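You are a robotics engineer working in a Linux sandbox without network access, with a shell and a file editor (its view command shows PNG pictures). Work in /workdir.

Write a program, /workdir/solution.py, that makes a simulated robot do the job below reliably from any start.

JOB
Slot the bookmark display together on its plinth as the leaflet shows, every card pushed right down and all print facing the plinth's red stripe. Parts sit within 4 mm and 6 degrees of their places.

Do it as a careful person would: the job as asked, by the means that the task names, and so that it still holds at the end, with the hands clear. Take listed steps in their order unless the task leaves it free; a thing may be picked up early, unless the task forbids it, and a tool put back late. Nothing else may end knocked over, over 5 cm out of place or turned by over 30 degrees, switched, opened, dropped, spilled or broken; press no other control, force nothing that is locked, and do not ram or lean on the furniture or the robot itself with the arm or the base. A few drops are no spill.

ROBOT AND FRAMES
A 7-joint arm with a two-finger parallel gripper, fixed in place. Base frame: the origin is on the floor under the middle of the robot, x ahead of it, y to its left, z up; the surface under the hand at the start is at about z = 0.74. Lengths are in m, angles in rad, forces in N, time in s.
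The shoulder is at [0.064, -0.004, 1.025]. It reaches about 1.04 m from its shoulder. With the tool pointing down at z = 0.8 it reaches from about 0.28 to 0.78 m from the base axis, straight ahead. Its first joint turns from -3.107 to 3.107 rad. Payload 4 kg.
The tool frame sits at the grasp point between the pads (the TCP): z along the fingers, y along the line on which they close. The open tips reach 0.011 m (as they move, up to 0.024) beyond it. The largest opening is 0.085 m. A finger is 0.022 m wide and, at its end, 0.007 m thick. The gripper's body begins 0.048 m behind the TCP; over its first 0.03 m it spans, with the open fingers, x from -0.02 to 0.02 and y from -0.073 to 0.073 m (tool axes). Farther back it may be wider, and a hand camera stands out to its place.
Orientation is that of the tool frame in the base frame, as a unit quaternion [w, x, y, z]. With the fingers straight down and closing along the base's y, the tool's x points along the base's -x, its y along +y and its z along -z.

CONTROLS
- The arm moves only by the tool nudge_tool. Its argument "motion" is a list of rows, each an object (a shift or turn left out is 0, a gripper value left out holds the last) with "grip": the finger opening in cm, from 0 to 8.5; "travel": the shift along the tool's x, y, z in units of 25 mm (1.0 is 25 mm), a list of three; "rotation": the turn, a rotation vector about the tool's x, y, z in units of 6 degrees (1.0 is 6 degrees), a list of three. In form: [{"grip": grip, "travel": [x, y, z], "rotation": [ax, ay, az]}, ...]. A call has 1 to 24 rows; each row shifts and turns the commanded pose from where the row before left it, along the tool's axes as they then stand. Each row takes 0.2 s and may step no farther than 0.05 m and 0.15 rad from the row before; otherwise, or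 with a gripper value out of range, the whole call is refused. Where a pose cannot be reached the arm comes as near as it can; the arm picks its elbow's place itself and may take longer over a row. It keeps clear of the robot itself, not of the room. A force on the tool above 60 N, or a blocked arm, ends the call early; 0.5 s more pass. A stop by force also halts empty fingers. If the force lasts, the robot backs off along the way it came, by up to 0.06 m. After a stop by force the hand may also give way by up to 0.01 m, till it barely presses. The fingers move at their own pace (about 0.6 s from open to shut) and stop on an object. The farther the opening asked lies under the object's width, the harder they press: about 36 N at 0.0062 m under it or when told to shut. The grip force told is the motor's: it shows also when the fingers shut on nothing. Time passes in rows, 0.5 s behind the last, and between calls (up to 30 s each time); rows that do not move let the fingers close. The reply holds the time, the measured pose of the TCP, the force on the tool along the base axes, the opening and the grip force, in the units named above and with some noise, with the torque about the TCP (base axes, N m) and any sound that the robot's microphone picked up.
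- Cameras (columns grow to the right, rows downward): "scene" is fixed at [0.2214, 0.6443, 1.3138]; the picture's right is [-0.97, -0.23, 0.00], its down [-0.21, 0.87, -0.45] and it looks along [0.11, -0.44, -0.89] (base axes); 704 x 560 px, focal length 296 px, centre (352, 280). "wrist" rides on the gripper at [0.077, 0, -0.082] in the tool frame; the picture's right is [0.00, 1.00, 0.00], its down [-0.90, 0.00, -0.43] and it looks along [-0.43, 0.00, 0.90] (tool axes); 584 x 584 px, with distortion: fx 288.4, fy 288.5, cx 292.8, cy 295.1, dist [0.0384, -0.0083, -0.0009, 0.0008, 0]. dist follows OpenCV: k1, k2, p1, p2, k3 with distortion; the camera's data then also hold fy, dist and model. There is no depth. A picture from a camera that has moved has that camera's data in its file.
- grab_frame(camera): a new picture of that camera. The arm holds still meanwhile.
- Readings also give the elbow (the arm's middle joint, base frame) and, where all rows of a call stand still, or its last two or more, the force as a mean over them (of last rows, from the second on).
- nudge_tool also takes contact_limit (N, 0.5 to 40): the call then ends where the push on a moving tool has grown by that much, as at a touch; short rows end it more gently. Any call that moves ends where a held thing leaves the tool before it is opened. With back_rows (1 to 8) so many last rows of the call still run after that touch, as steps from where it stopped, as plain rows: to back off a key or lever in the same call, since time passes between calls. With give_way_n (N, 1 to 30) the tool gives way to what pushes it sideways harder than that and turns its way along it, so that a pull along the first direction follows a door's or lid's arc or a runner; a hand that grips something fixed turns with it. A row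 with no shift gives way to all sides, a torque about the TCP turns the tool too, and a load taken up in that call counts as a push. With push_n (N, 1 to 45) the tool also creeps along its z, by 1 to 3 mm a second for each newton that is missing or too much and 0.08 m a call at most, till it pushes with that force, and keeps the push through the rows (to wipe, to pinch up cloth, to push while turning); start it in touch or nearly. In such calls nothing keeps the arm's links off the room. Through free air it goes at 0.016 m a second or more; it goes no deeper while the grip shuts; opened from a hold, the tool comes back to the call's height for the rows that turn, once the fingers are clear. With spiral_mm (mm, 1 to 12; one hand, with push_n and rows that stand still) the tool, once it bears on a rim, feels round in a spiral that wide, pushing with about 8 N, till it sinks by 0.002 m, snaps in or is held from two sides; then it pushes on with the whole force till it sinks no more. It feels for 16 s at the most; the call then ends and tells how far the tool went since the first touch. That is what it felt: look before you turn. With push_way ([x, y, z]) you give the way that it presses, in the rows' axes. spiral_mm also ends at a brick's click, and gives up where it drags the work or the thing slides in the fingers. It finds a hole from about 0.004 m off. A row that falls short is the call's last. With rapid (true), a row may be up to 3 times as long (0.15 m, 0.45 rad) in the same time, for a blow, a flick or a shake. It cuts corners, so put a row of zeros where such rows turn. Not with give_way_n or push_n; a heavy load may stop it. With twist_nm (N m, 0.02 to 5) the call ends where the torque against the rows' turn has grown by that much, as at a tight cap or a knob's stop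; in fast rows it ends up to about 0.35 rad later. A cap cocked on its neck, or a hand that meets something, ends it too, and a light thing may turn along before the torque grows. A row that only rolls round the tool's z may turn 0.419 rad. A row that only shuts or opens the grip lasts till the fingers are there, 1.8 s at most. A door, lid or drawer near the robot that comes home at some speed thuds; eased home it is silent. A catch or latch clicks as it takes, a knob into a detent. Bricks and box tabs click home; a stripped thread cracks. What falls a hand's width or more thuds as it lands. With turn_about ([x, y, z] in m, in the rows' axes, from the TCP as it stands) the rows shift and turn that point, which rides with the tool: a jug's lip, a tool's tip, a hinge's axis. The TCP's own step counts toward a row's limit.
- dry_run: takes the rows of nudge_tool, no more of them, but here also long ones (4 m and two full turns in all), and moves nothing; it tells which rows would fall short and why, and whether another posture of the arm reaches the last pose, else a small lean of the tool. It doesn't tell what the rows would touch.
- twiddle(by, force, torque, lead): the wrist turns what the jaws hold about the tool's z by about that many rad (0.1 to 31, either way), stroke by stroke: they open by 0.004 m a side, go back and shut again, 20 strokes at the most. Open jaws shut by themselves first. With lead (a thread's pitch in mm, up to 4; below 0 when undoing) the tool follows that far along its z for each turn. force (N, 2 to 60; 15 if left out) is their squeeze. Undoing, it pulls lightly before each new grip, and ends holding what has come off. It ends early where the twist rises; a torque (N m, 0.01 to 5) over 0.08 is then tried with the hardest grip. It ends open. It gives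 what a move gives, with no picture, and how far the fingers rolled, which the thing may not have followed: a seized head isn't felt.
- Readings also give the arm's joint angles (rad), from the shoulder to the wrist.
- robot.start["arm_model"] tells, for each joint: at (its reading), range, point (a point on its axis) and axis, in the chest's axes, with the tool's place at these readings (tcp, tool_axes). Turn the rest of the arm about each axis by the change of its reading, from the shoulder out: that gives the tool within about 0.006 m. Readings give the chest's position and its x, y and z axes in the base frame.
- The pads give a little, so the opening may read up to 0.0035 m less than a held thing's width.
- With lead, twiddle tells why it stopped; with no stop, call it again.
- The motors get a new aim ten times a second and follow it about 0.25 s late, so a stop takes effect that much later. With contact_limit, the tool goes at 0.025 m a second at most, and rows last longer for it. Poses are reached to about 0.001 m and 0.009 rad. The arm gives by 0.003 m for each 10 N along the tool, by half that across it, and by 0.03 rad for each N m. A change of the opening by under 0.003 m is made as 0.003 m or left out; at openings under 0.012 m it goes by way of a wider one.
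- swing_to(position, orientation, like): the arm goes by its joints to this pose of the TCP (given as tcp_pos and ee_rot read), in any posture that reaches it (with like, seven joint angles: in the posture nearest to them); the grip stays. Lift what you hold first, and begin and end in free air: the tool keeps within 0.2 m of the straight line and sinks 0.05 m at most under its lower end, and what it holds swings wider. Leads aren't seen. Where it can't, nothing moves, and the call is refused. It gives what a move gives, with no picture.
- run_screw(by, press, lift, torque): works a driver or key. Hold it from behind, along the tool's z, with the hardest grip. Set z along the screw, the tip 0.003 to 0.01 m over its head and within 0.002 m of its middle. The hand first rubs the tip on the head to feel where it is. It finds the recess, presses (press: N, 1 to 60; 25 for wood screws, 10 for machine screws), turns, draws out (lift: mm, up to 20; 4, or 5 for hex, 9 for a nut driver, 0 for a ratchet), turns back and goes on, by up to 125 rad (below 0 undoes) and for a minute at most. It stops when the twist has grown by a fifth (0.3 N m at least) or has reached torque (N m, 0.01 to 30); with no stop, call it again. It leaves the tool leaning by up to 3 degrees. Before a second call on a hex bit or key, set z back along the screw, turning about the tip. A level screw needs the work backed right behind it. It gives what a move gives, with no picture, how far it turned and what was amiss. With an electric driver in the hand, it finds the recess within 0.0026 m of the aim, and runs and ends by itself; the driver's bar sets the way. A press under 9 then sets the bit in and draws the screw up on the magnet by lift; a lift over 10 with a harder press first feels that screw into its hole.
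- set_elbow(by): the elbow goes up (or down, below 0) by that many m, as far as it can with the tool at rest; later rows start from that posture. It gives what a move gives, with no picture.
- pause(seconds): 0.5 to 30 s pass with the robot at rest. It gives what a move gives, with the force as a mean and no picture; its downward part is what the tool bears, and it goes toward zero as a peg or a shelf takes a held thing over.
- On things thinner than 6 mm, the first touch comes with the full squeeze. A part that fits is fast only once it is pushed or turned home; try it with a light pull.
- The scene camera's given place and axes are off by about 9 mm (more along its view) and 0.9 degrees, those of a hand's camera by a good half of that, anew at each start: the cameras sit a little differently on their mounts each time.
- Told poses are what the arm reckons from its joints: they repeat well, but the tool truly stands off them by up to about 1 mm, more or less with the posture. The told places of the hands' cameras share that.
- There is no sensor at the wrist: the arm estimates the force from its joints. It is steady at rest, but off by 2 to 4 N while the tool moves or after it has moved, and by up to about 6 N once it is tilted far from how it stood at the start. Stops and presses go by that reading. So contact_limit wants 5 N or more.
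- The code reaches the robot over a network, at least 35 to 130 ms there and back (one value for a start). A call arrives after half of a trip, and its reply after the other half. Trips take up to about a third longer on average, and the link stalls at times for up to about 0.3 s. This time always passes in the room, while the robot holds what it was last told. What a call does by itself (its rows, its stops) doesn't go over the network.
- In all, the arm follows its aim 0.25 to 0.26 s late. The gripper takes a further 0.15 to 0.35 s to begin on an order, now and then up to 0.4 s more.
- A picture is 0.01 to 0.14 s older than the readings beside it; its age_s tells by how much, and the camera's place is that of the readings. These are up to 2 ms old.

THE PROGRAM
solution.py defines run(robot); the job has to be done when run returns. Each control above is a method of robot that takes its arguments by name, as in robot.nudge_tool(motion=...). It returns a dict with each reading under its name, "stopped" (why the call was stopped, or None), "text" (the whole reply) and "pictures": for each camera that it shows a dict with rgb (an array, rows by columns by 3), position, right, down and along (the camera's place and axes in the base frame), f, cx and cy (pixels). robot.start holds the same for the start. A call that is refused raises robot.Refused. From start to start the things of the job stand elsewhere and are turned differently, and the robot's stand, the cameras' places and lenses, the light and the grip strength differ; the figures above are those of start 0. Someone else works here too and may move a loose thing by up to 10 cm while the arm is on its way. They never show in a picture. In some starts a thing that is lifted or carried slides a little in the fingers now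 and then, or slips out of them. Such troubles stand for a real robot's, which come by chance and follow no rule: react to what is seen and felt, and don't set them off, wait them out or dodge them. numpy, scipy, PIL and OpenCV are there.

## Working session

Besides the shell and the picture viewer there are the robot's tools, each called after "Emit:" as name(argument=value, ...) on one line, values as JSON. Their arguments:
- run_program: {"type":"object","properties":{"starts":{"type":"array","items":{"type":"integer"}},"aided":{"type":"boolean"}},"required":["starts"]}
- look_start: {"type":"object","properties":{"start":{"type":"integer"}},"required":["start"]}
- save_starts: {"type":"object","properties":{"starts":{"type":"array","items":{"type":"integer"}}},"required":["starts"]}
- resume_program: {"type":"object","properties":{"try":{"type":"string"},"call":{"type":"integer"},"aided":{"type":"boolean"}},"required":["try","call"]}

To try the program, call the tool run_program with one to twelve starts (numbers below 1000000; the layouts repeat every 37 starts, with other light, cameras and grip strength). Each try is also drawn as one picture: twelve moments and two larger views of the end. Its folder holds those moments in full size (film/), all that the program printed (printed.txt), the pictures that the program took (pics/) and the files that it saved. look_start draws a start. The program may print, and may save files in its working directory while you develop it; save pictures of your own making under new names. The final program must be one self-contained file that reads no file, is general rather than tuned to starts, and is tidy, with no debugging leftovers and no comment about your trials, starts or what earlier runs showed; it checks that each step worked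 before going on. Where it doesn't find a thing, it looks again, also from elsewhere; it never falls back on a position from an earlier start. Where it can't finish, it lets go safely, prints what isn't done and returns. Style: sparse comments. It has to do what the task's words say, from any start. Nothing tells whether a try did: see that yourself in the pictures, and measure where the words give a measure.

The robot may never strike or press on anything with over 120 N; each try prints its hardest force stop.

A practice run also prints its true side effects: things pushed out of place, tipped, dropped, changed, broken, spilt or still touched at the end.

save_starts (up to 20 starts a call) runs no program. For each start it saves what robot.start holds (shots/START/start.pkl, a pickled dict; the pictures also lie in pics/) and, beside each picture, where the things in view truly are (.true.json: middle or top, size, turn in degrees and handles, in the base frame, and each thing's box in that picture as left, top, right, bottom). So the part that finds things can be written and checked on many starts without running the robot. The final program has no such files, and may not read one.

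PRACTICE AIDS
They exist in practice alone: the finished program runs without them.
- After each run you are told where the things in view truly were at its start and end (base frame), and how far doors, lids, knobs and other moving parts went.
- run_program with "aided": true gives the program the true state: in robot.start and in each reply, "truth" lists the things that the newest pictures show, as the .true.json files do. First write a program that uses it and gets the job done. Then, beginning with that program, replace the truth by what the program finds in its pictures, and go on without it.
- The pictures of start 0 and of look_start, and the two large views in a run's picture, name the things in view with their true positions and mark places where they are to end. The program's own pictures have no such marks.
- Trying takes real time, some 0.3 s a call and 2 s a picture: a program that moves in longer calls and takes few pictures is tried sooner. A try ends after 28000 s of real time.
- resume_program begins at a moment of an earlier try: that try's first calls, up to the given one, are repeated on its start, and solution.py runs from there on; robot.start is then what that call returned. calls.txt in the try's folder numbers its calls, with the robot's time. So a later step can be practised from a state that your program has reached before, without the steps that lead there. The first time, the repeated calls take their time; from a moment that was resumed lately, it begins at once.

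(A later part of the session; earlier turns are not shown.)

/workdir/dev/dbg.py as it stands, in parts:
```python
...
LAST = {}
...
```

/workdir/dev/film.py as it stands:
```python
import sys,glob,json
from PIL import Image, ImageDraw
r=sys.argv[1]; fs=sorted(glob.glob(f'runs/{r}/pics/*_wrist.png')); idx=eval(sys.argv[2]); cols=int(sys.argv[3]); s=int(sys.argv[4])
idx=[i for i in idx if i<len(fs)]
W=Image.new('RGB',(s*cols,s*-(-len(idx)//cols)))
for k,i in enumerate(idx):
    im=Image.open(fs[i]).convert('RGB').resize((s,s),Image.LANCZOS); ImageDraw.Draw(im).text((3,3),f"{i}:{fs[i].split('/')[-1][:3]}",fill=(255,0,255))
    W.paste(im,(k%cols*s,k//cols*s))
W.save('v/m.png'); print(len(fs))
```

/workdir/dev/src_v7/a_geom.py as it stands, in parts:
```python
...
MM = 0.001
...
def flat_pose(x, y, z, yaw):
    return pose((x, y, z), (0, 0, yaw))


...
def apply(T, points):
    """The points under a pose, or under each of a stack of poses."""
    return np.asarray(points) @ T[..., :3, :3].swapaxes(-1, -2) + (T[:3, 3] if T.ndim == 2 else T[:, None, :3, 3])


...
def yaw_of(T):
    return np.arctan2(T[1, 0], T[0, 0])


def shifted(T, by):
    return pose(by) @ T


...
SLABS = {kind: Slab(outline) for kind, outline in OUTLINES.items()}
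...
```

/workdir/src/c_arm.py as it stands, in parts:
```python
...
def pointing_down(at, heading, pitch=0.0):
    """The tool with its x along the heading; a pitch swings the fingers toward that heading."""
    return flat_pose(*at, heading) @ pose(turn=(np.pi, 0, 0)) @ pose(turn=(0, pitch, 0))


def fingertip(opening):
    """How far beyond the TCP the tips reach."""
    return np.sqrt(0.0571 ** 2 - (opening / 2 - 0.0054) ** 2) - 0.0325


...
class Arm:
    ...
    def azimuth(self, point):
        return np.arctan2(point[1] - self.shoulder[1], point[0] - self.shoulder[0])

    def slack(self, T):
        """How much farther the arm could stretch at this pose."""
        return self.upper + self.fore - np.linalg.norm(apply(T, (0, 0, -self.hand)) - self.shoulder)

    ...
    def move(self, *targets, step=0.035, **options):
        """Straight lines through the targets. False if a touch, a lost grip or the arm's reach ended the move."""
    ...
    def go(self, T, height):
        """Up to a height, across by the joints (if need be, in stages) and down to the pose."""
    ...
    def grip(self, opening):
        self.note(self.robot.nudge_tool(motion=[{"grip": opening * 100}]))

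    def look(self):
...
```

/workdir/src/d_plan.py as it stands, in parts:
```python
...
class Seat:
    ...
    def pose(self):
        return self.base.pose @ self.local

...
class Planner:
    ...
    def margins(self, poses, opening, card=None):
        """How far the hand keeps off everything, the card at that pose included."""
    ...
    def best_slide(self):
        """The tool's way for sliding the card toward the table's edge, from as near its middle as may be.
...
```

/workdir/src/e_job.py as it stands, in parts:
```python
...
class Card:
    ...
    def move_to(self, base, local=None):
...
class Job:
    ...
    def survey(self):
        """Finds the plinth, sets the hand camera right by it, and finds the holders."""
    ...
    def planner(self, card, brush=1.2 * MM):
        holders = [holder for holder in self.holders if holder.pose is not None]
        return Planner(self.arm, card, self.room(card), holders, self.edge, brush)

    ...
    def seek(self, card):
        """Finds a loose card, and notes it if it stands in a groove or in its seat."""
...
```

```bash
cd /workdir && cp /tmp/e_job_before.py src/e_job.py && cat src/*.py > solution.py && cp solution.py dev/final_111.py && python3 -c "import solution" && (python3 -m pyflakes solution.py 2>/dev/null; true); diff dev/final_104.py solution.py; grep -n "print(\|open(\|pickle\|truth\|#" solution.py; wc -l solution.py
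```

```text
574c574
<             excess = np.maximum(np.r_[near_stops, q[0] - POLE_AZIMUTH, 0.4 - q[5]], 0)
---
>             excess = np.maximum(np.r_[near_stops, abs(q[0]) - POLE_AZIMUTH, 0.4 - q[5]], 0)
614c614,615
<             if self.slack(lean) >= 7 * MM:
---
>             twist, bend = self.joints(lean)[4:6]
>             if self.slack(lean) >= 7 * MM and (bend < self.limits[5, 1] - 0.04 or abs(twist) > 1):
922a924
> MAX_TRIES = 4
947c949
<     """The poses in which a card stands firmly on one of its edges along the x axis, and how far each is from upright."""
---
>     """The poses in which a card stands on an edge, centred along the x axis, and how far each is from upright."""
952c954,955
<             yield T, abs(angle)
---
>             along = apply(T, slab.hull)[:, 0]
>             yield shifted(T, (-(along.min() + along.max()) / 2, 0, 0)), abs(angle)
1031a1035
>                 tries = self.times_tried(self.card.pose @ approach)
1033,1034c1037,1039
<                         + 3 * np.maximum(1 - margin / (4 * MM), 0) + 2 * self.times_tried(self.card.pose @ approach))
<                 found += [Grasp(approach[i], held[i], opening, cost[i]) for i in np.flatnonzero(margin > 0.5 * MM)]
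---
>                         + 3 * np.maximum(1 - margin / (4 * MM), 0) + 2 * tries)
>                 usable = np.flatnonzero((margin > 0.5 * MM) & (tries < MAX_TRIES))
>                 found += [Grasp(approach[i], held[i], opening, cost[i]) for i in usable]
1054,1063d1058
<     def seats(self, held):
<         """The ways to stand the card in a free groove, with costs: best upright, next with its top toward the robot."""
<         for (holder, groove), (rest, askew) in product(self.grooves, self.rests):
<             fingers = (groove @ rest)[:3, :3] @ held[2, :3]
<             lean = np.arctan2(fingers[0], -fingers[2])
<             if abs(lean) < 95 * DEG:
<                 seat = Seat(holder, groove @ rest, 0.026, play=0.01, force=6, cant=np.copysign(5 * DEG, lean))
<                 away = seat.pose[:2, 2] @ unit(seat.pose[:2, 3])
<                 yield seat, lean ** 2 + (7 + 2 * askew + 2 * away if askew else 0)
< 
1067a1063,1089
>     @cached_property
>     def stands(self):
>         """The ways to stand the card in a free groove, with costs.
> 
>         Best is upright, then on a corner from which it settles upright. Else it needs a further grip:
>         from a stance that it hasn't had yet, and rather with its top toward the robot."""
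>         found, stances = [], np.array([self.card.pose, *self.card.stances])
>         for (holder, groove), (rest, askew) in product(self.grooves, self.rests):
>             settled = holder.pose @ groove @ rest
>             if not askew and not self.can_fetch(settled):
>                 continue
>             stale = np.maximum(1 - np.linalg.norm((stances - settled) * (1, 1, 1, 2), axis=(1, 2)), 0).sum()
>             cost = 7 + 2 * askew + 2 * settled[:2, 2] @ unit(settled[:2, 3]) + 5 * stale if askew else 0
>             for way, tip in product((-DEG, DEG), (0,) if askew else (0, 15, 30)):
>                 local = pose(turn=(0, way * tip, 0)) @ groove @ rest
>                 local[2, 3] -= apply(local, self.slab.hull)[:, 2].min()
>                 found.append((Seat(holder, local, 0.026, play=0.01, force=6, cant=5 * way), cost + tip / 10))
>         return found
> 
>     def seats(self, held):
>         """The stands that suit a grip, with a cost added for the hand's lean."""
>         for seat, cost in self.stands:
>             along, _, up = seat.local[:3, :3] @ held[2, :3]
>             lean = np.arctan2(along, -up)
>             if abs(lean) < 95 * DEG and lean * seat.cant >= 0:
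>                 yield seat, cost + lean ** 2
> 
1071,1073c1093,1094
<         return (self.margins(line(T, shifted(T, (0, 0, 0.2)), 0.01), OPEN).min() > 4 * MM
<                 and (seat.local[2, 2] < 0.99 or self.can_fetch(seat.pose))
<                 and self.open_to_above(T, OPEN, seat.pose) and self.arm.can_reach(over))
---
>         return (self.arm.can_reach(over) and self.open_to_above(T, OPEN, seat.pose)
>                 and self.margins(line(T, shifted(T, (0, 0, 0.2)), 0.01), OPEN).min() > 4 * MM)
1106c1127
<         in_vain = [tips for lying, tips in card.slides if card.is_at(lying)]
---
>         in_vain = card.slid_in_vain()
1261c1282
<         self.tried, self.slides = [], []
---
>         self.tried, self.slides, self.stances = [], [], []
1269a1291,1294
>     def slid_in_vain(self):
>         """Where the fingertips began the slides that left the card as it lies now."""
>         return [tips for lying, tips in self.slides if self.is_at(lying)]
> 
1608a1634
>                 card.stances.append(card.pose)
1663c1689
<     def drag(self, card, stops):
---
>     def drag(self, card, stops, force):
1666c1692
<         self.arm.move(*stops, step=0.004, push_n=10)
---
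>         self.arm.move(*stops, step=0.004, push_n=force)
1674c1700,1702
<         """Slides a card that lies flat part way over the table's edge."""
---
>         """Slides a card that lies flat part way over the table's edge.
> 
>         One that lies wholly on the plinth or a holder is pressed lightly, or that would come along."""
1675a1704,1705
>         perched = apply(card.pose, card.corners)[:, 2].min() > TABLE_Z + 7 * MM
>         force = min(4 + 2 * len(card.slid_in_vain()), 10) if perched else 10
1681c1711
<                 if not self.drag(card, way[first:first + 3]):
---
>                 if not self.drag(card, way[first:first + 3], force):
1699a1730
>             card.tried += card.tried[-1:] * MAX_TRIES
1723c1754
<         for _ in range(12):
---
>         for _ in range(16):
661:# Logs of red over green and of blue over green, against the table's, and how far they may stray.
1789:        print(f"Not done: {why}. Still to slot in: {', '.join(card.name for card in to_do)}.")
1790 solution.py
```

Emit:
run_program(starts=[102,103,104,105,106,107,108,109,110,111,112,113])

```text
start 102: the program ran to its end; ended at 327 s after 192 calls; force stops 0; side effects: none; picture: runs/111_start102/film.png
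truly, at the start (base frame, m): display plinth middle [0.332, 0.386, 0.746], turned -33.0 degrees; yellow tier card middle [0.454, 0.165, 0.781], turned -53.0 degrees; orange tier card middle [0.492, 0.195, 0.793], turned -53.0 degrees; red tier card middle [0.531, 0.224, 0.804], turned -53.0 degrees; header card middle [0.569, 0.253, 0.818], turned -53.0 degrees; side card middle [0.242, 0.555, 0.809], turned -52.0 degrees; side card middle [0.175, 0.642, 0.809], turned -52.0 degrees; divider card middle [0.2, 0.592, 0.813], turned -52.0 degrees; grooved card holder middle [0.512, 0.209, 0.753], turned -53.0 degrees; grooved card holder middle [0.208, 0.598, 0.753], turned 38.0 degrees
truly, at the end (base frame, m): display plinth middle [0.331, 0.386, 0.746], turned -32.0 degrees; yellow tier card middle [0.306, 0.345, 0.787], turned -32.0 degrees; orange tier card middle [0.326, 0.378, 0.799], turned -32.0 degrees; red tier card middle [0.347, 0.41, 0.81], turned -32.0 degrees; header card middle [0.358, 0.427, 0.88], turned -32.0 degrees; side card middle [0.384, 0.353, 0.804], turned -32.0 degrees; side card middle [0.279, 0.419, 0.804], turned -32.0 degrees; divider card middle [0.326, 0.377, 0.819], turned -32.0 degrees; grooved card holder middle [0.209, 0.598, 0.753], turned 39.0 degrees; grooved card holder middle [0.513, 0.21, 0.753], turned -53.0 degrees

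start 103: the program ran to its end; ended at 391 s after 198 calls; force stops 0; side effects: none; picture: runs/111_start103/film.png
truly, at the start (base frame, m): display plinth middle [0.455, 0.438, 0.746], turned 162.0 degrees; yellow tier card middle [0.559, 0.214, 0.781], turned -73.0 degrees; orange tier card middle [0.605, 0.228, 0.793], turned -73.0 degrees; red tier card middle [0.651, 0.242, 0.804], turned -73.0 degrees; header card middle [0.697, 0.256, 0.818], turned -73.0 degrees; side card middle [0.278, 0.495, 0.809], turned -55.0 degrees; side card middle [0.215, 0.585, 0.809], turned -55.0 degrees; divider card middle [0.238, 0.534, 0.813], turned -55.0 degrees
truly, at the end (base frame, m): display plinth middle [0.456, 0.439, 0.746], turned 163.0 degrees; yellow tier card middle [0.47, 0.485, 0.787], turned 163.0 degrees; orange tier card middle [0.458, 0.448, 0.799], turned 163.0 degrees; red tier card middle [0.447, 0.412, 0.81], turned 163.0 degrees; header card middle [0.441, 0.392, 0.88], turned 163.0 degrees; side card middle [0.396, 0.458, 0.804], turned 163.0 degrees; side card middle [0.515, 0.421, 0.804], turned 163.0 degrees; divider card middle [0.458, 0.449, 0.819], turned 163.0 degrees; bookmark display leaflet middle [0.649, 0.573, 0.873], turned -46.0 degrees; grooved card holder middle [0.246, 0.539, 0.753], turned 35.0 degrees; grooved card holder middle [0.628, 0.235, 0.753], turned -73.0 degrees

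start 104: the program ran to its end; ended at 363 s after 195 calls; force stops 0; side effects: none; picture: runs/111_start104/film.png
truly, at the start (base frame, m): display plinth middle [0.436, 0.486, 0.746], turned -160.0 degrees; yellow tier card middle [0.504, 0.199, 0.781], turned -49.0 degrees; orange tier card middle [0.54, 0.231, 0.793], turned -49.0 degrees; red tier card middle [0.577, 0.262, 0.804], turned -49.0 degrees; header card middle [0.613, 0.294, 0.818], turned -49.0 degrees; side card middle [0.256, 0.528, 0.809], turned -58.0 degrees; side card middle [0.199, 0.622, 0.809], turned -58.0 degrees; divider card middle [0.219, 0.57, 0.813], turned -58.0 degrees; grooved card holder middle [0.558, 0.247, 0.753], turned -49.0 degrees
truly, at the end (base frame, m): display plinth middle [0.436, 0.485, 0.746], turned -159.0 degrees; yellow tier card middle [0.419, 0.53, 0.787], turned -159.0 degrees; orange tier card middle [0.433, 0.493, 0.799], turned -159.0 degrees; red tier card middle [0.446, 0.458, 0.81], turned -159.0 degrees; header card middle [0.454, 0.439, 0.88], turned -159.0 degrees; side card middle [0.378, 0.463, 0.804], turned -159.0 degrees; side card middle [0.494, 0.508, 0.804], turned -159.0 degrees; divider card middle [0.432, 0.495, 0.819], turned -159.0 degrees; grooved card holder middle [0.228, 0.575, 0.753], turned 32.0 degrees; bookmark display leaflet middle [0.683, 0.637, 0.873], turned -51.0 degrees; grooved card holder middle [0.558, 0.246, 0.753], turned -49.0 degrees

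start 105: the program ran to its end; ended at 402 s after 201 calls; force stops 0; side effects: none; picture: runs/111_start105/film.png
truly, at the start (base frame, m): display plinth middle [0.375, 0.348, 0.746], turned 130.0 degrees; yellow tier card middle [0.453, 0.163, 0.781], turned -61.0 degrees; orange tier card middle [0.495, 0.186, 0.793], turned -61.0 degrees; red tier card middle [0.537, 0.21, 0.804], turned -61.0 degrees; header card middle [0.579, 0.233, 0.818], turned -61.0 degrees; side card middle [0.274, 0.517, 0.809], turned -31.0 degrees; side card middle [0.18, 0.574, 0.809], turned -31.0 degrees; divider card middle [0.222, 0.537, 0.813], turned -31.0 degrees; grooved card holder middle [0.516, 0.198, 0.753], turned -61.0 degrees
truly, at the end (base frame, m): display plinth middle [0.376, 0.35, 0.746], turned 131.0 degrees; yellow tier card middle [0.412, 0.382, 0.787], turned 132.0 degrees; orange tier card middle [0.383, 0.356, 0.799], turned 132.0 degrees; red tier card middle [0.355, 0.331, 0.81], turned 132.0 degrees; header card middle [0.339, 0.318, 0.88], turned 132.0 degrees; side card middle [0.335, 0.396, 0.804], turned 131.0 degrees; side card middle [0.417, 0.304, 0.804], turned 131.0 degrees; divider card middle [0.384, 0.357, 0.819], turned 132.0 degrees; bookmark display leaflet middle [0.638, 0.509, 0.873], turned -35.0 degrees; grooved card holder middle [0.516, 0.198, 0.753], turned -60.0 degrees; grooved card holder middle [0.228, 0.545, 0.753], turned 59.0 degrees

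start 106: the program ran to its end; ended at 329 s after 192 calls; force stops 0; side effects: none; picture: runs/111_start106/film.png
truly, at the start (base frame, m): display plinth middle [0.371, 0.47, 0.746], turned -99.0 degrees; yellow tier card middle [0.482, 0.245, 0.781], turned -66.0 degrees; orange tier card middle [0.526, 0.264, 0.793], turned -66.0 degrees; red tier card middle [0.57, 0.284, 0.804], turned -66.0 degrees; header card middle [0.614, 0.303, 0.818], turned -66.0 degrees; side card middle [0.186, 0.534, 0.809], turned -59.0 degrees; side card middle [0.13, 0.629, 0.809], turned -59.0 degrees; divider card middle [0.15, 0.576, 0.813], turned -59.0 degrees; grooved card holder middle [0.158, 0.582, 0.753], turned 31.0 degrees
truly, at the end (base frame, m): display plinth middle [0.371, 0.471, 0.746], turned -100.0 degrees; yellow tier card middle [0.324, 0.48, 0.787], turned -100.0 degrees; orange tier card middle [0.362, 0.473, 0.799], turned -100.0 degrees; red tier card middle [0.4, 0.466, 0.81], turned -100.0 degrees; header card middle [0.42, 0.463, 0.88], turned -100.0 degrees; side card middle [0.361, 0.41, 0.804], turned -100.0 degrees; side card middle [0.382, 0.532, 0.804], turned -100.0 degrees; divider card middle [0.361, 0.473, 0.819], turned -100.0 degrees; grooved card holder middle [0.158, 0.582, 0.753], turned 31.0 degrees; bookmark display leaflet middle [0.585, 0.623, 0.873], turned -38.0 degrees; grooved card holder middle [0.547, 0.274, 0.753], turned -66.0 degrees

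start 107: the program ran to its end; ended at 319 s after 191 calls; force stops 0; side effects: none; picture: runs/111_start107/film.png
truly, at the start (base frame, m): display plinth middle [0.395, 0.381, 0.746], turned -31.0 degrees; yellow tier card middle [0.529, 0.188, 0.781], turned -36.0 degrees; orange tier card middle [0.557, 0.227, 0.793], turned -36.0 degrees; red tier card middle [0.585, 0.266, 0.804], turned -36.0 degrees; header card middle [0.613, 0.305, 0.818], turned -36.0 degrees; side card middle [0.227, 0.508, 0.809], turned -74.0 degrees; side card middle [0.197, 0.614, 0.809], turned -74.0 degrees; divider card middle [0.202, 0.559, 0.813], turned -74.0 degrees; grooved card holder middle [0.212, 0.561, 0.753], turned 16.0 degrees
truly, at the end (base frame, m): display plinth middle [0.396, 0.382, 0.746], turned -30.0 degrees; yellow tier card middle [0.372, 0.341, 0.787], turned -30.0 degrees; orange tier card middle [0.391, 0.374, 0.799], turned -30.0 degrees; red tier card middle [0.41, 0.407, 0.81], turned -30.0 degrees; header card middle [0.421, 0.424, 0.88], turned -30.0 degrees; side card middle [0.45, 0.351, 0.804], turned -30.0 degrees; side card middle [0.342, 0.413, 0.804], turned -30.0 degrees; divider card middle [0.391, 0.374, 0.819], turned -29.0 degrees; grooved card holder middle [0.572, 0.247, 0.753], turned -35.0 degrees; grooved card holder middle [0.212, 0.56, 0.753], turned 17.0 degrees; bookmark display leaflet middle [0.621, 0.587, 0.873], turned -44.0 degrees

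start 108: the program ran to its end; ended at 431 s after 213 calls; force stops 0; side effects: none; picture: runs/111_start108/film.png
truly, at the start (base frame, m): display plinth middle [0.279, 0.36, 0.746], turned 144.0 degrees; yellow tier card middle [0.45, 0.262, 0.781], turned -49.0 degrees; orange tier card middle [0.486, 0.294, 0.793], turned -49.0 degrees; red tier card middle [0.522, 0.325, 0.804], turned -49.0 degrees; header card middle [0.558, 0.357, 0.818], turned -49.0 degrees; side card middle [0.158, 0.524, 0.809], turned -50.0 degrees; side card middle [0.088, 0.608, 0.809], turned -50.0 degrees; divider card middle [0.115, 0.56, 0.813], turned -50.0 degrees; grooved card holder middle [0.504, 0.31, 0.753], turned -49.0 degrees
truly, at the end (base frame, m): display plinth middle [0.279, 0.36, 0.746], turned 144.0 degrees; yellow tier card middle [0.306, 0.399, 0.787], turned 144.0 degrees; orange tier card middle [0.284, 0.367, 0.799], turned 144.0 degrees; red tier card middle [0.261, 0.336, 0.81], turned 144.0 degrees; header card middle [0.25, 0.32, 0.88], turned 144.0 degrees; side card middle [0.228, 0.396, 0.804], turned 144.0 degrees; side card middle [0.329, 0.324, 0.804], turned 144.0 degrees; divider card middle [0.284, 0.368, 0.819], turned 144.0 degrees; grooved card holder middle [0.503, 0.309, 0.753], turned -49.0 degrees; bookmark display leaflet middle [0.4, 0.66, 0.873], turned -28.0 degrees; grooved card holder middle [0.125, 0.563, 0.753], turned 39.0 degrees

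start 109: the program ran to its end; ended at 526 s after 268 calls; force stops 0; side effects: none; picture: runs/111_start109/film.png
truly, at the start (base frame, m): display plinth middle [0.419, 0.408, 0.746], turned 165.0 degrees; yellow tier card middle [0.548, 0.149, 0.781], turned -36.0 degrees; orange tier card middle [0.577, 0.188, 0.793], turned -36.0 degrees; red tier card middle [0.605, 0.227, 0.804], turned -36.0 degrees; header card middle [0.633, 0.266, 0.818], turned -36.0 degrees; side card middle [0.245, 0.46, 0.809], turned -45.0 degrees; side card middle [0.166, 0.537, 0.809], turned -45.0 degrees; divider card middle [0.199, 0.491, 0.813], turned -45.0 degrees; grooved card holder middle [0.206, 0.499, 0.753], turned 45.0 degrees
truly, at the end (base frame, m): display plinth middle [0.421, 0.408, 0.746], turned 165.0 degrees; yellow tier card middle [0.433, 0.455, 0.787], turned 165.0 degrees; orange tier card middle [0.423, 0.417, 0.799], turned 165.0 degrees; red tier card middle [0.413, 0.38, 0.81], turned 165.0 degrees; header card middle [0.408, 0.361, 0.88], turned 165.0 degrees; side card middle [0.361, 0.424, 0.804], turned 165.0 degrees; side card middle [0.481, 0.392, 0.804], turned 165.0 degrees; divider card middle [0.423, 0.418, 0.819], turned 165.0 degrees; grooved card holder middle [0.211, 0.495, 0.753], turned 45.0 degrees; bookmark display leaflet middle [0.687, 0.537, 0.873], turned -39.0 degrees; grooved card holder middle [0.591, 0.207, 0.753], turned -36.0 degrees

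start 110: the program ran to its end; ended at 371 s after 206 calls; force stops 0; side effects: none; picture: runs/111_start110/film.png
truly, at the start (base frame, m): display plinth middle [0.328, 0.411, 0.746], turned -40.0 degrees; yellow tier card middle [0.421, 0.147, 0.781], turned -53.0 degrees; orange tier card middle [0.459, 0.176, 0.793], turned -53.0 degrees; red tier card middle [0.498, 0.205, 0.804], turned -53.0 degrees; header card middle [0.536, 0.234, 0.818], turned -53.0 degrees; side card middle [0.218, 0.541, 0.809], turned -26.0 degrees; side card middle [0.119, 0.589, 0.809], turned -26.0 degrees; divider card middle [0.164, 0.556, 0.813], turned -26.0 degrees; grooved card holder middle [0.169, 0.565, 0.753], turned 64.0 degrees
truly, at the end (base frame, m): display plinth middle [0.328, 0.412, 0.746], turned -40.0 degrees; yellow tier card middle [0.297, 0.375, 0.787], turned -40.0 degrees; orange tier card middle [0.322, 0.405, 0.799], turned -40.0 degrees; red tier card middle [0.346, 0.435, 0.81], turned -40.0 degrees; header card middle [0.359, 0.451, 0.88], turned -40.0 degrees; side card middle [0.376, 0.373, 0.804], turned -40.0 degrees; side card middle [0.28, 0.452, 0.804], turned -40.0 degrees; divider card middle [0.321, 0.404, 0.819], turned -40.0 degrees; grooved card holder middle [0.479, 0.191, 0.753], turned -53.0 degrees; grooved card holder middle [0.169, 0.565, 0.753], turned 64.0 degrees; bookmark display leaflet middle [0.544, 0.676, 0.873], turned -63.0 degrees

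start 111: the program ran to its end; ended at 406 s after 199 calls; force stops 0; side effects: none; picture: runs/111_start111/film.png
truly, at the start (base frame, m): display plinth middle [0.407, 0.468, 0.746], turned 134.0 degrees; yellow tier card middle [0.576, 0.238, 0.781], turned -26.0 degrees; orange tier card middle [0.597, 0.282, 0.793], turned -26.0 degrees; red tier card middle [0.618, 0.325, 0.804], turned -26.0 degrees; header card middle [0.639, 0.368, 0.818], turned -26.0 degrees; side card middle [0.334, 0.633, 0.809], turned -13.0 degrees; side card middle [0.226, 0.658, 0.809], turned -13.0 degrees; divider card middle [0.278, 0.635, 0.813], turned -13.0 degrees; grooved card holder middle [0.608, 0.303, 0.753], turned -26.0 degrees; grooved card holder middle [0.28, 0.645, 0.753], turned 77.0 degrees; bookmark display leaflet middle [0.572, 0.691, 0.873], turned -41.0 degrees
truly, at the end (base frame, m): display plinth middle [0.407, 0.467, 0.746], turned 134.0 degrees; yellow tier card middle [0.441, 0.5, 0.787], turned 134.0 degrees; orange tier card middle [0.413, 0.473, 0.799], turned 134.0 degrees; red tier card middle [0.386, 0.446, 0.81], turned 134.0 degrees; header card middle [0.372, 0.433, 0.88], turned 134.0 degrees; side card middle [0.364, 0.511, 0.804], turned 134.0 degrees; side card middle [0.45, 0.423, 0.804], turned 134.0 degrees; divider card middle [0.414, 0.474, 0.819], turned 134.0 degrees; bookmark display leaflet middle [0.572, 0.691, 0.873], turned -41.0 degrees; grooved card holder middle [0.608, 0.303, 0.753], turned -26.0 degrees; grooved card holder middle [0.28, 0.645, 0.753], turned 77.0 degrees

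start 112: the program ran to its end; ended at 337 s after 195 calls; force stops 0; side effects: none; picture: runs/111_start112/film.png
truly, at the start (base frame, m): display plinth middle [0.34, 0.463, 0.746], turned -25.0 degrees; yellow tier card middle [0.431, 0.254, 0.781], turned -50.0 degrees; orange tier card middle [0.467, 0.285, 0.793], turned -50.0 degrees; red tier card middle [0.504, 0.316, 0.804], turned -50.0 degrees; header card middle [0.541, 0.347, 0.818], turned -50.0 degrees; side card middle [0.173, 0.546, 0.809], turned -48.0 degrees; side card middle [0.099, 0.627, 0.809], turned -48.0 degrees; divider card middle [0.128, 0.58, 0.813], turned -48.0 degrees; grooved card holder middle [0.136, 0.587, 0.753], turned 42.0 degrees; grooved card holder middle [0.486, 0.3, 0.753], turned -50.0 degrees; bookmark display leaflet middle [0.532, 0.61, 0.873], turned -54.0 degrees
truly, at the end (base frame, m): display plinth middle [0.341, 0.461, 0.746], turned -25.0 degrees; yellow tier card middle [0.321, 0.418, 0.787], turned -25.0 degrees; orange tier card middle [0.337, 0.453, 0.799], turned -25.0 degrees; red tier card middle [0.353, 0.488, 0.81], turned -25.0 degrees; header card middle [0.362, 0.506, 0.88], turned -25.0 degrees; side card middle [0.397, 0.435, 0.804], turned -25.0 degrees; side card middle [0.285, 0.487, 0.804], turned -25.0 degrees; divider card middle [0.337, 0.452, 0.819], turned -24.0 degrees; bookmark display leaflet middle [0.532, 0.61, 0.873], turned -54.0 degrees; grooved card holder middle [0.136, 0.586, 0.753], turned 43.0 degrees; grooved card holder middle [0.486, 0.3, 0.753], turned -49.0 degrees

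start 113: the program ran to its end; ended at 1354 s after 387 calls; force stops 0; side effects: none; picture: runs/111_start113/film.png
truly, at the start (base frame, m): display plinth middle [0.381, 0.47, 0.746], turned 102.0 degrees; yellow tier card middle [0.461, 0.172, 0.781], turned -47.0 degrees; orange tier card middle [0.496, 0.205, 0.793], turned -47.0 degrees; red tier card middle [0.531, 0.238, 0.804], turned -47.0 degrees; header card middle [0.566, 0.27, 0.818], turned -47.0 degrees; side card middle [0.222, 0.537, 0.809], turned -35.0 degrees; side card middle [0.133, 0.6, 0.809], turned -35.0 degrees; divider card middle [0.172, 0.56, 0.813], turned -35.0 degrees; grooved card holder middle [0.178, 0.568, 0.753], turned 55.0 degrees
truly, at the end (base frame, m): display plinth middle [0.382, 0.471, 0.746], turned 103.0 degrees; yellow tier card middle [0.461, 0.172, 0.781], turned -47.0 degrees; orange tier card middle [0.496, 0.205, 0.793], turned -47.0 degrees; red tier card middle [0.531, 0.238, 0.804], turned -47.0 degrees; header card middle [0.566, 0.27, 0.818], turned -47.0 degrees; side card middle [0.351, 0.615, 0.75], turned 12.0 degrees; side card middle [0.133, 0.6, 0.809], turned -35.0 degrees; divider card middle [0.172, 0.56, 0.813], turned -35.0 degrees; grooved card holder middle [0.177, 0.568, 0.753], turned 55.0 degrees; bookmark display leaflet middle [0.661, 0.555, 0.873], turned -39.0 degrees
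Not done: the side card 1 could not be slotted in. Still to slot in: side card 1, side card 2, yellow tier, orange tier, red tier, divider, header.
```

```bash
cd /workdir; for n in 113 109 108 110; do echo "== $n"; awk '{printf "%s", substr($4,1,1)}' runs/111_start$n/calls.txt | sed 's/\(sg\)\{6,\}/ SEEK /g'; echo; done; python3 dev/film.py 111_start113 "[13,14,15,16,19,20]+list(range(21,25))+list(range(29,33))+list(range(37,41))+list(range(45,49))+[53,54]" 6 266
```

```text
== 113
ngnsgsngnsngnsngnsgsgsgsgsngngnngngnngnnnn SEEK nsnnngnnn SEEK nsnnngnnn SEEK nsnnngnnn SEEK nsnnngnnn SEEK nsnnngnnn SEEK nsnnngnnn SEEK nsnnngnnn SEEK nsnnngnnn SEEK nsnnngnnn SEEK nsnnngnnn SEEK nsnnngnnn SEEK nsnnngnnn SEEK nsnnngnnn SEEK nsnnngnnn SEEK nsnnngnnn
== 109
ngnsgsngnsngnsngnsgsgsgsgsngngnngngnngngnngnnnsngnsngngnngngnngnnnnn SEEK nsngnnnnnnnsnngnnnnnnnnsngngnngngnngngnngnnnsngnsngngnngngnngngnngnnnsngnsngngnngngnngngnngnnnsngnsngngnngngnngngnngnnnsngnsngngnngngnnnnsngngnngngnngngnngnnnsngnsngngnngngnngngnngnnnsng
== 108
ngsgsngnsngnsngnsgsgsgsgsngngnngngnngngnngnnnsngnsngngnngngnnnnnsngngnngngnngngnngnnnsngnsngngnngngnngngnngnnnsngnsngngnngngnngngnngnnnsngnsngngnngngnngngnngnnnsngnsngngnngngnngngnngnnnsngnsngngnngngnngngnngnnnsng
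== 110
ngnsgsngnsngnsngnsgsgsgsgsngngnngngngngnngnnnsngnsngngnngngngngnngnnnsngnsngngnngngngngnngnnnsngnsngngnngngnnnnsngngnngngngngnngnnnsngnsngngnngngngngnngnnnsngnsngngnngngngngnngnnnsngnsngngnngngngngnngnnnsng
134
```

View /workdir/v/m.png

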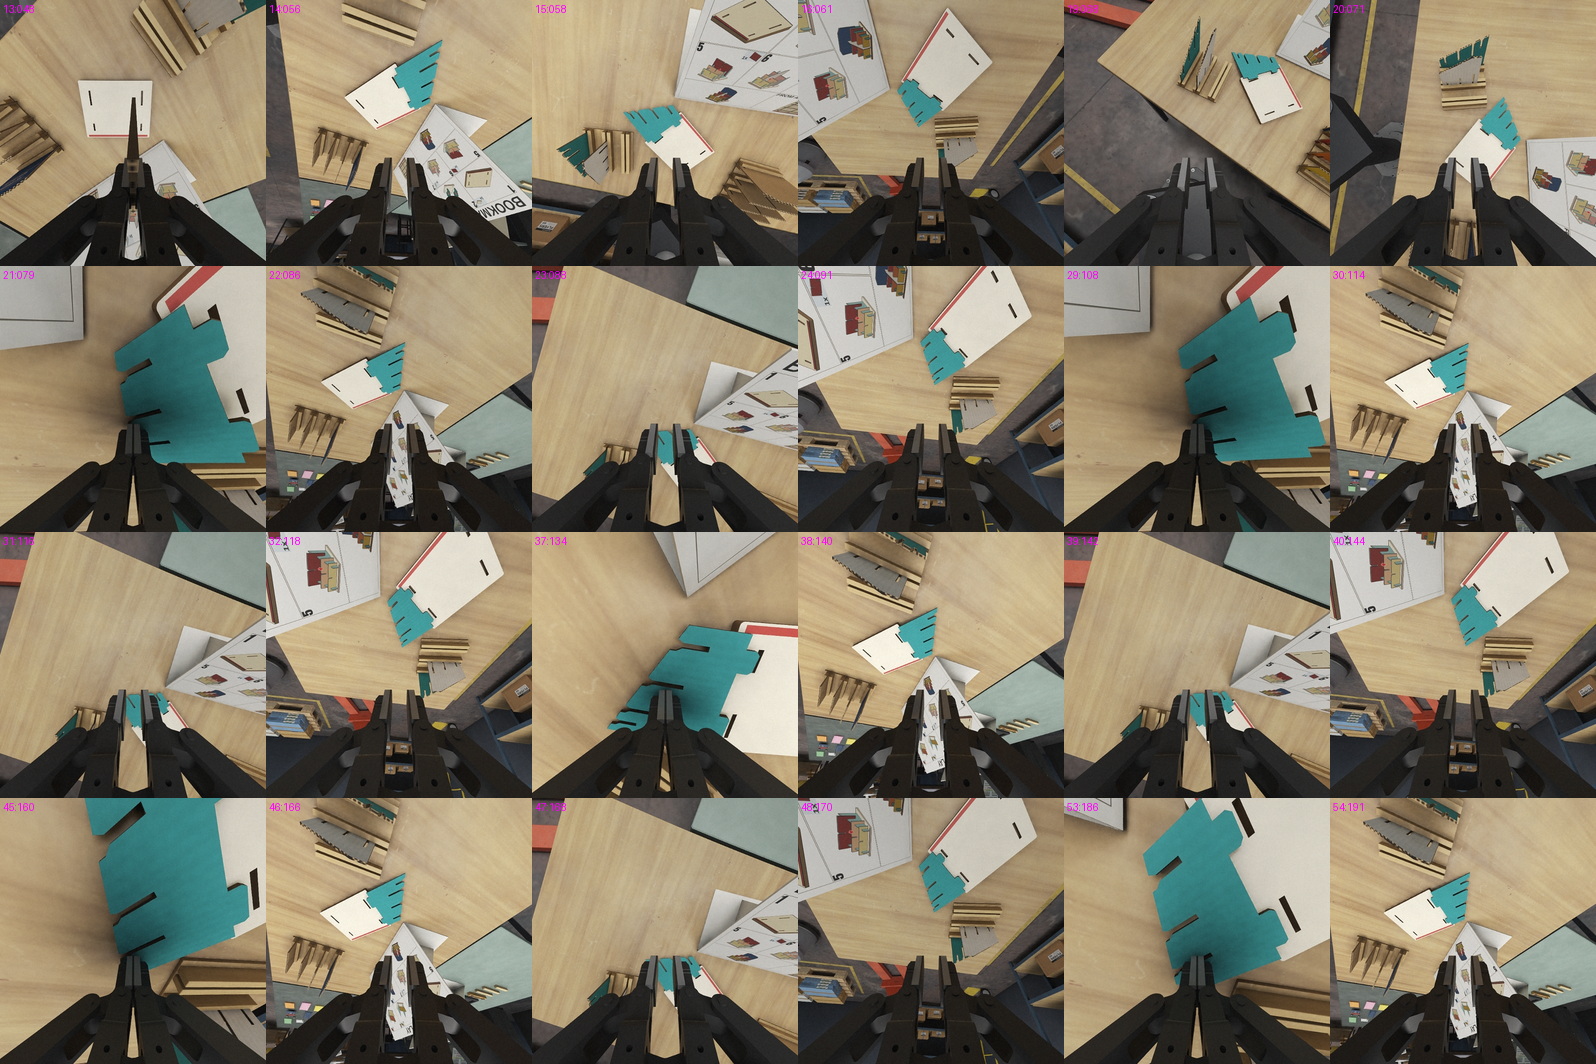

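```bash
cd /workdir && sed -n 40,44p runs/111_start113/calls.txt; cat > dev/res9.py <<'E'

def prepare(robot, n=2, at=(0.35, 0.6)):
    first = pickle.load(open(f'/workdir/shots/{n}/start.pkl', 'rb'))
    for k in ('arm_model', 'chest position'): robot.start.setdefault(k, first[k])
    job = Job(robot); card = job.cards[0]; card.move_to(None); LAST['card'] = card.name
    card.pose = flat_pose(*at, 0.757, 1.2)
    job.survey(); return job, card
def show(job, tag):
    r = job.arm.reading; job.arm.look()
    print(tag, r['tcp_pos'], r['wrist_force'], [(t['name'][:4], t['centre']) for t in LAST['truth'] if t['name'] == 'display plinth' or t['name'] == 'side card' and t['centre'][2] < .78])
E
cat > /tmp/x.py <<'E'

def run(robot):
    job, card = prepare(robot); arm = job.arm
    job.seek(card); LAST['last'] = card.pose
    print('card', card.pose.round(4).tolist(), 'plinth', job.plinth.pose[:2, 3], yaw_of(job.plinth.pose))
    pickle.dump((card.pose, [b.pose for b in (job.plinth, *job.holders, job.leaflet)], job.edge, arm.mount), open('state.pkl', 'wb'))
    way = job.planner(card).best_slide(); print('way', len(way), [np.round(T[:2, 3], 2).tolist() for T in way[::3]])
    print('calls', LAST['calls'])
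    up = card.pose[:3, 1] * np.sign(card.pose[2, 1]); spot = apply(card.pose, SLABS['side'].weight) + 2 * MM * up
    arm.grip(0)
    T = pose(spot, np.cross((0, 0, 1), up)) @ pointing_down((0, 0, 0), arm.azimuth(spot) + np.pi / 2) @ pose((0, 0, -fingertip(0)))
    print('slack', arm.slack(T), 'margin', job.planner(card).margins(T, 0))
    arm.go(shifted(T, (0, 0, 0.02)), 1.0)
    d = card.pose[:3, 2]
    for F in (4, 10, 25):
        arm.move(T, contact_limit=6, step=0.004); arm.move(*[arm.aim] * 6, push_n=F); show(job, f'{F} press')
        arm.move(shifted(arm.aim, 0.008 * d), step=0.002, push_n=F); show(job, f'{F} drag')
        arm.aim = arm.tool; arm.move(shifted(arm.aim, (0, 0, 0.015)), shifted(T, (0, 0, 0.015))); show(job, 'free')
E
./mk dev/res9.py /tmp/x.py; head -c 1500 dev/sl4.py
```

```text
40 93.6 s nudge_tool
41 94.6 s nudge_tool
42 95.7 s nudge_tool
43 98.3 s swing_to
44 98.4 s grab_frame

# practice only: tries several ways of sliding the lying card
def run(robot):
    r = '101_start22'; job = boot(robot, r, 22); card = job.cards[1]; card.move_to(None)
    S = pickle.load(open(f'/workdir/runs/{r}/shots.pkl', 'rb'))
    T0 = [s['last'] for s in S if s.get('last') is not None][0]
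    def true(): return [(t['centre'], t['yaw']) for t in robot.grab_frame(camera='wrist')['truth'] if t['name'].startswith('side') and t['centre'][2] < 0.79]
    slab = SLABS['side']; beside = slab.rim(0.01)[0] + (SLOT * MM, 0, 0)
    slots = beside[(slab.distance(beside) > MM) & (slab.distance(beside + (3.5 * MM, 0, 0)) < 0)]
    print('slots', (slots[:, ::2] * 1000).round().tolist(), 'weight', slab.weight * 1000)
    for spot, hook in ((slab.weight, 0), (np.array([-9, 0, 45]) * MM, 12 * DEG), (np.array([29, 0, 55]) * MM, 12 * DEG), (np.array([29, 0, 75]) * MM, 20 * DEG)):
        card.pose = T0; P = job.planner(card); way = Slide(P, Relief(P), spot, hook, 0).way()
        print(spot * 1000, round(hook, 2), way and [(apply(inv(T0) @ T, (0, 0, 0.024))[::2] * 1000).round().tolist() for T in way[:5]])
        if not way: continue
        job.slide(card, way[:4]); t = true(); print(t)
        if t and np.linalg.norm(np.subtract(t[0][0][:2], (0.068, 0.475))) > 0.006: break
    pickle.dump(SHOTS, open('shots.pkl', 'wb'))
```

Emit:
resume_program(try="111_start113", call=42, aided=true)

```text
start 113: the program ran to its end; ended at 240 s after 61 calls; force stops 0; side effects: cd side0 is still touched; picture: runs/112_start113/film.png
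truly, at the start (base frame, m): display plinth middle [0.381, 0.47, 0.746], turned 102.0 degrees; yellow tier card middle [0.461, 0.172, 0.781], turned -47.0 degrees; orange tier card middle [0.496, 0.205, 0.793], turned -47.0 degrees; red tier card middle [0.531, 0.238, 0.804], turned -47.0 degrees; header card middle [0.566, 0.27, 0.818], turned -47.0 degrees; side card middle [0.222, 0.537, 0.809], turned -35.0 degrees; side card middle [0.133, 0.6, 0.809], turned -35.0 degrees; divider card middle [0.172, 0.56, 0.813], turned -35.0 degrees; grooved card holder middle [0.178, 0.568, 0.753], turned 55.0 degrees
truly, at the end (base frame, m): display plinth middle [0.381, 0.47, 0.746], turned 102.0 degrees; yellow tier card middle [0.461, 0.172, 0.781], turned -47.0 degrees; orange tier card middle [0.496, 0.205, 0.793], turned -47.0 degrees; red tier card middle [0.531, 0.238, 0.804], turned -47.0 degrees; header card middle [0.566, 0.27, 0.818], turned -47.0 degrees; side card middle [0.359, 0.593, 0.749], turned -78.0 degrees; side card middle [0.133, 0.6, 0.809], turned -35.0 degrees; divider card middle [0.172, 0.56, 0.813], turned -35.0 degrees; grooved card holder middle [0.177, 0.568, 0.753], turned 55.0 degrees; bookmark display leaflet middle [0.661, 0.555, 0.873], turned -39.0 degrees; grooved card holder middle [0.513, 0.221, 0.753], turned -47.0 degrees
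card [[-0.9912, -0.0168, -0.1311, 0.3661], [-0.1321, 0.1136, 0.9847, 0.5419], [-0.0017, 0.9934, -0.1149, 0.7551], [0.0, 0.0, 0.0, 1.0]] plinth [0.4 0.5] 1.7734357611160623
way 5 [[0.36, 0.59], [0.36, 0.62]]
calls 37
slack 0.05561665623404999 margin 0.01305508761421734
4 press [0.3509, 0.5791, 0.7767] [-0.8, -2.1, 4.2] [('disp', [0.381, 0.47, 0.746]), ('side', [0.359, 0.594, 0.749])]
4 drag [0.3507, 0.5862, 0.776] [-0.9, -4.3, 4.9] [('disp', [0.381, 0.47, 0.746]), ('side', [0.359, 0.594, 0.749])]
free [0.3492, 0.5793, 0.7904] [0.0, -1.0, 1.7] [('disp', [0.381, 0.47, 0.746]), ('side', [0.359, 0.594, 0.749])]
10 press [0.3496, 0.5795, 0.7767] [-2.4, -3.7, 10.5] [('disp', [0.381, 0.47, 0.746]), ('side', [0.359, 0.594, 0.749])]
10 drag [0.3501, 0.5864, 0.776] [-2.1, -5.5, 10.5] [('disp', [0.381, 0.47, 0.746]), ('side', [0.359, 0.595, 0.749])]
free [0.3493, 0.5799, 0.7859] [-1.2, -0.2, 2.2] [('disp', [0.381, 0.47, 0.746]), ('side', [0.359, 0.595, 0.749])]
25 press [0.3493, 0.58, 0.7764] [-6.6, -8.0, 25.6] [('disp', [0.381, 0.47, 0.746]), ('side', [0.359, 0.595, 0.749])]
25 drag [0.3501, 0.5845, 0.776] [-4.9, -11.1, 24.6] [('disp', [0.381, 0.47, 0.746]), ('side', [0.359, 0.595, 0.749])]
free [0.3489, 0.5812, 0.7766] [-1.5, 3.4, 2.1] [('disp', [0.381, 0.47, 0.746]), ('side', [0.359, 0.593, 0.749])]
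```

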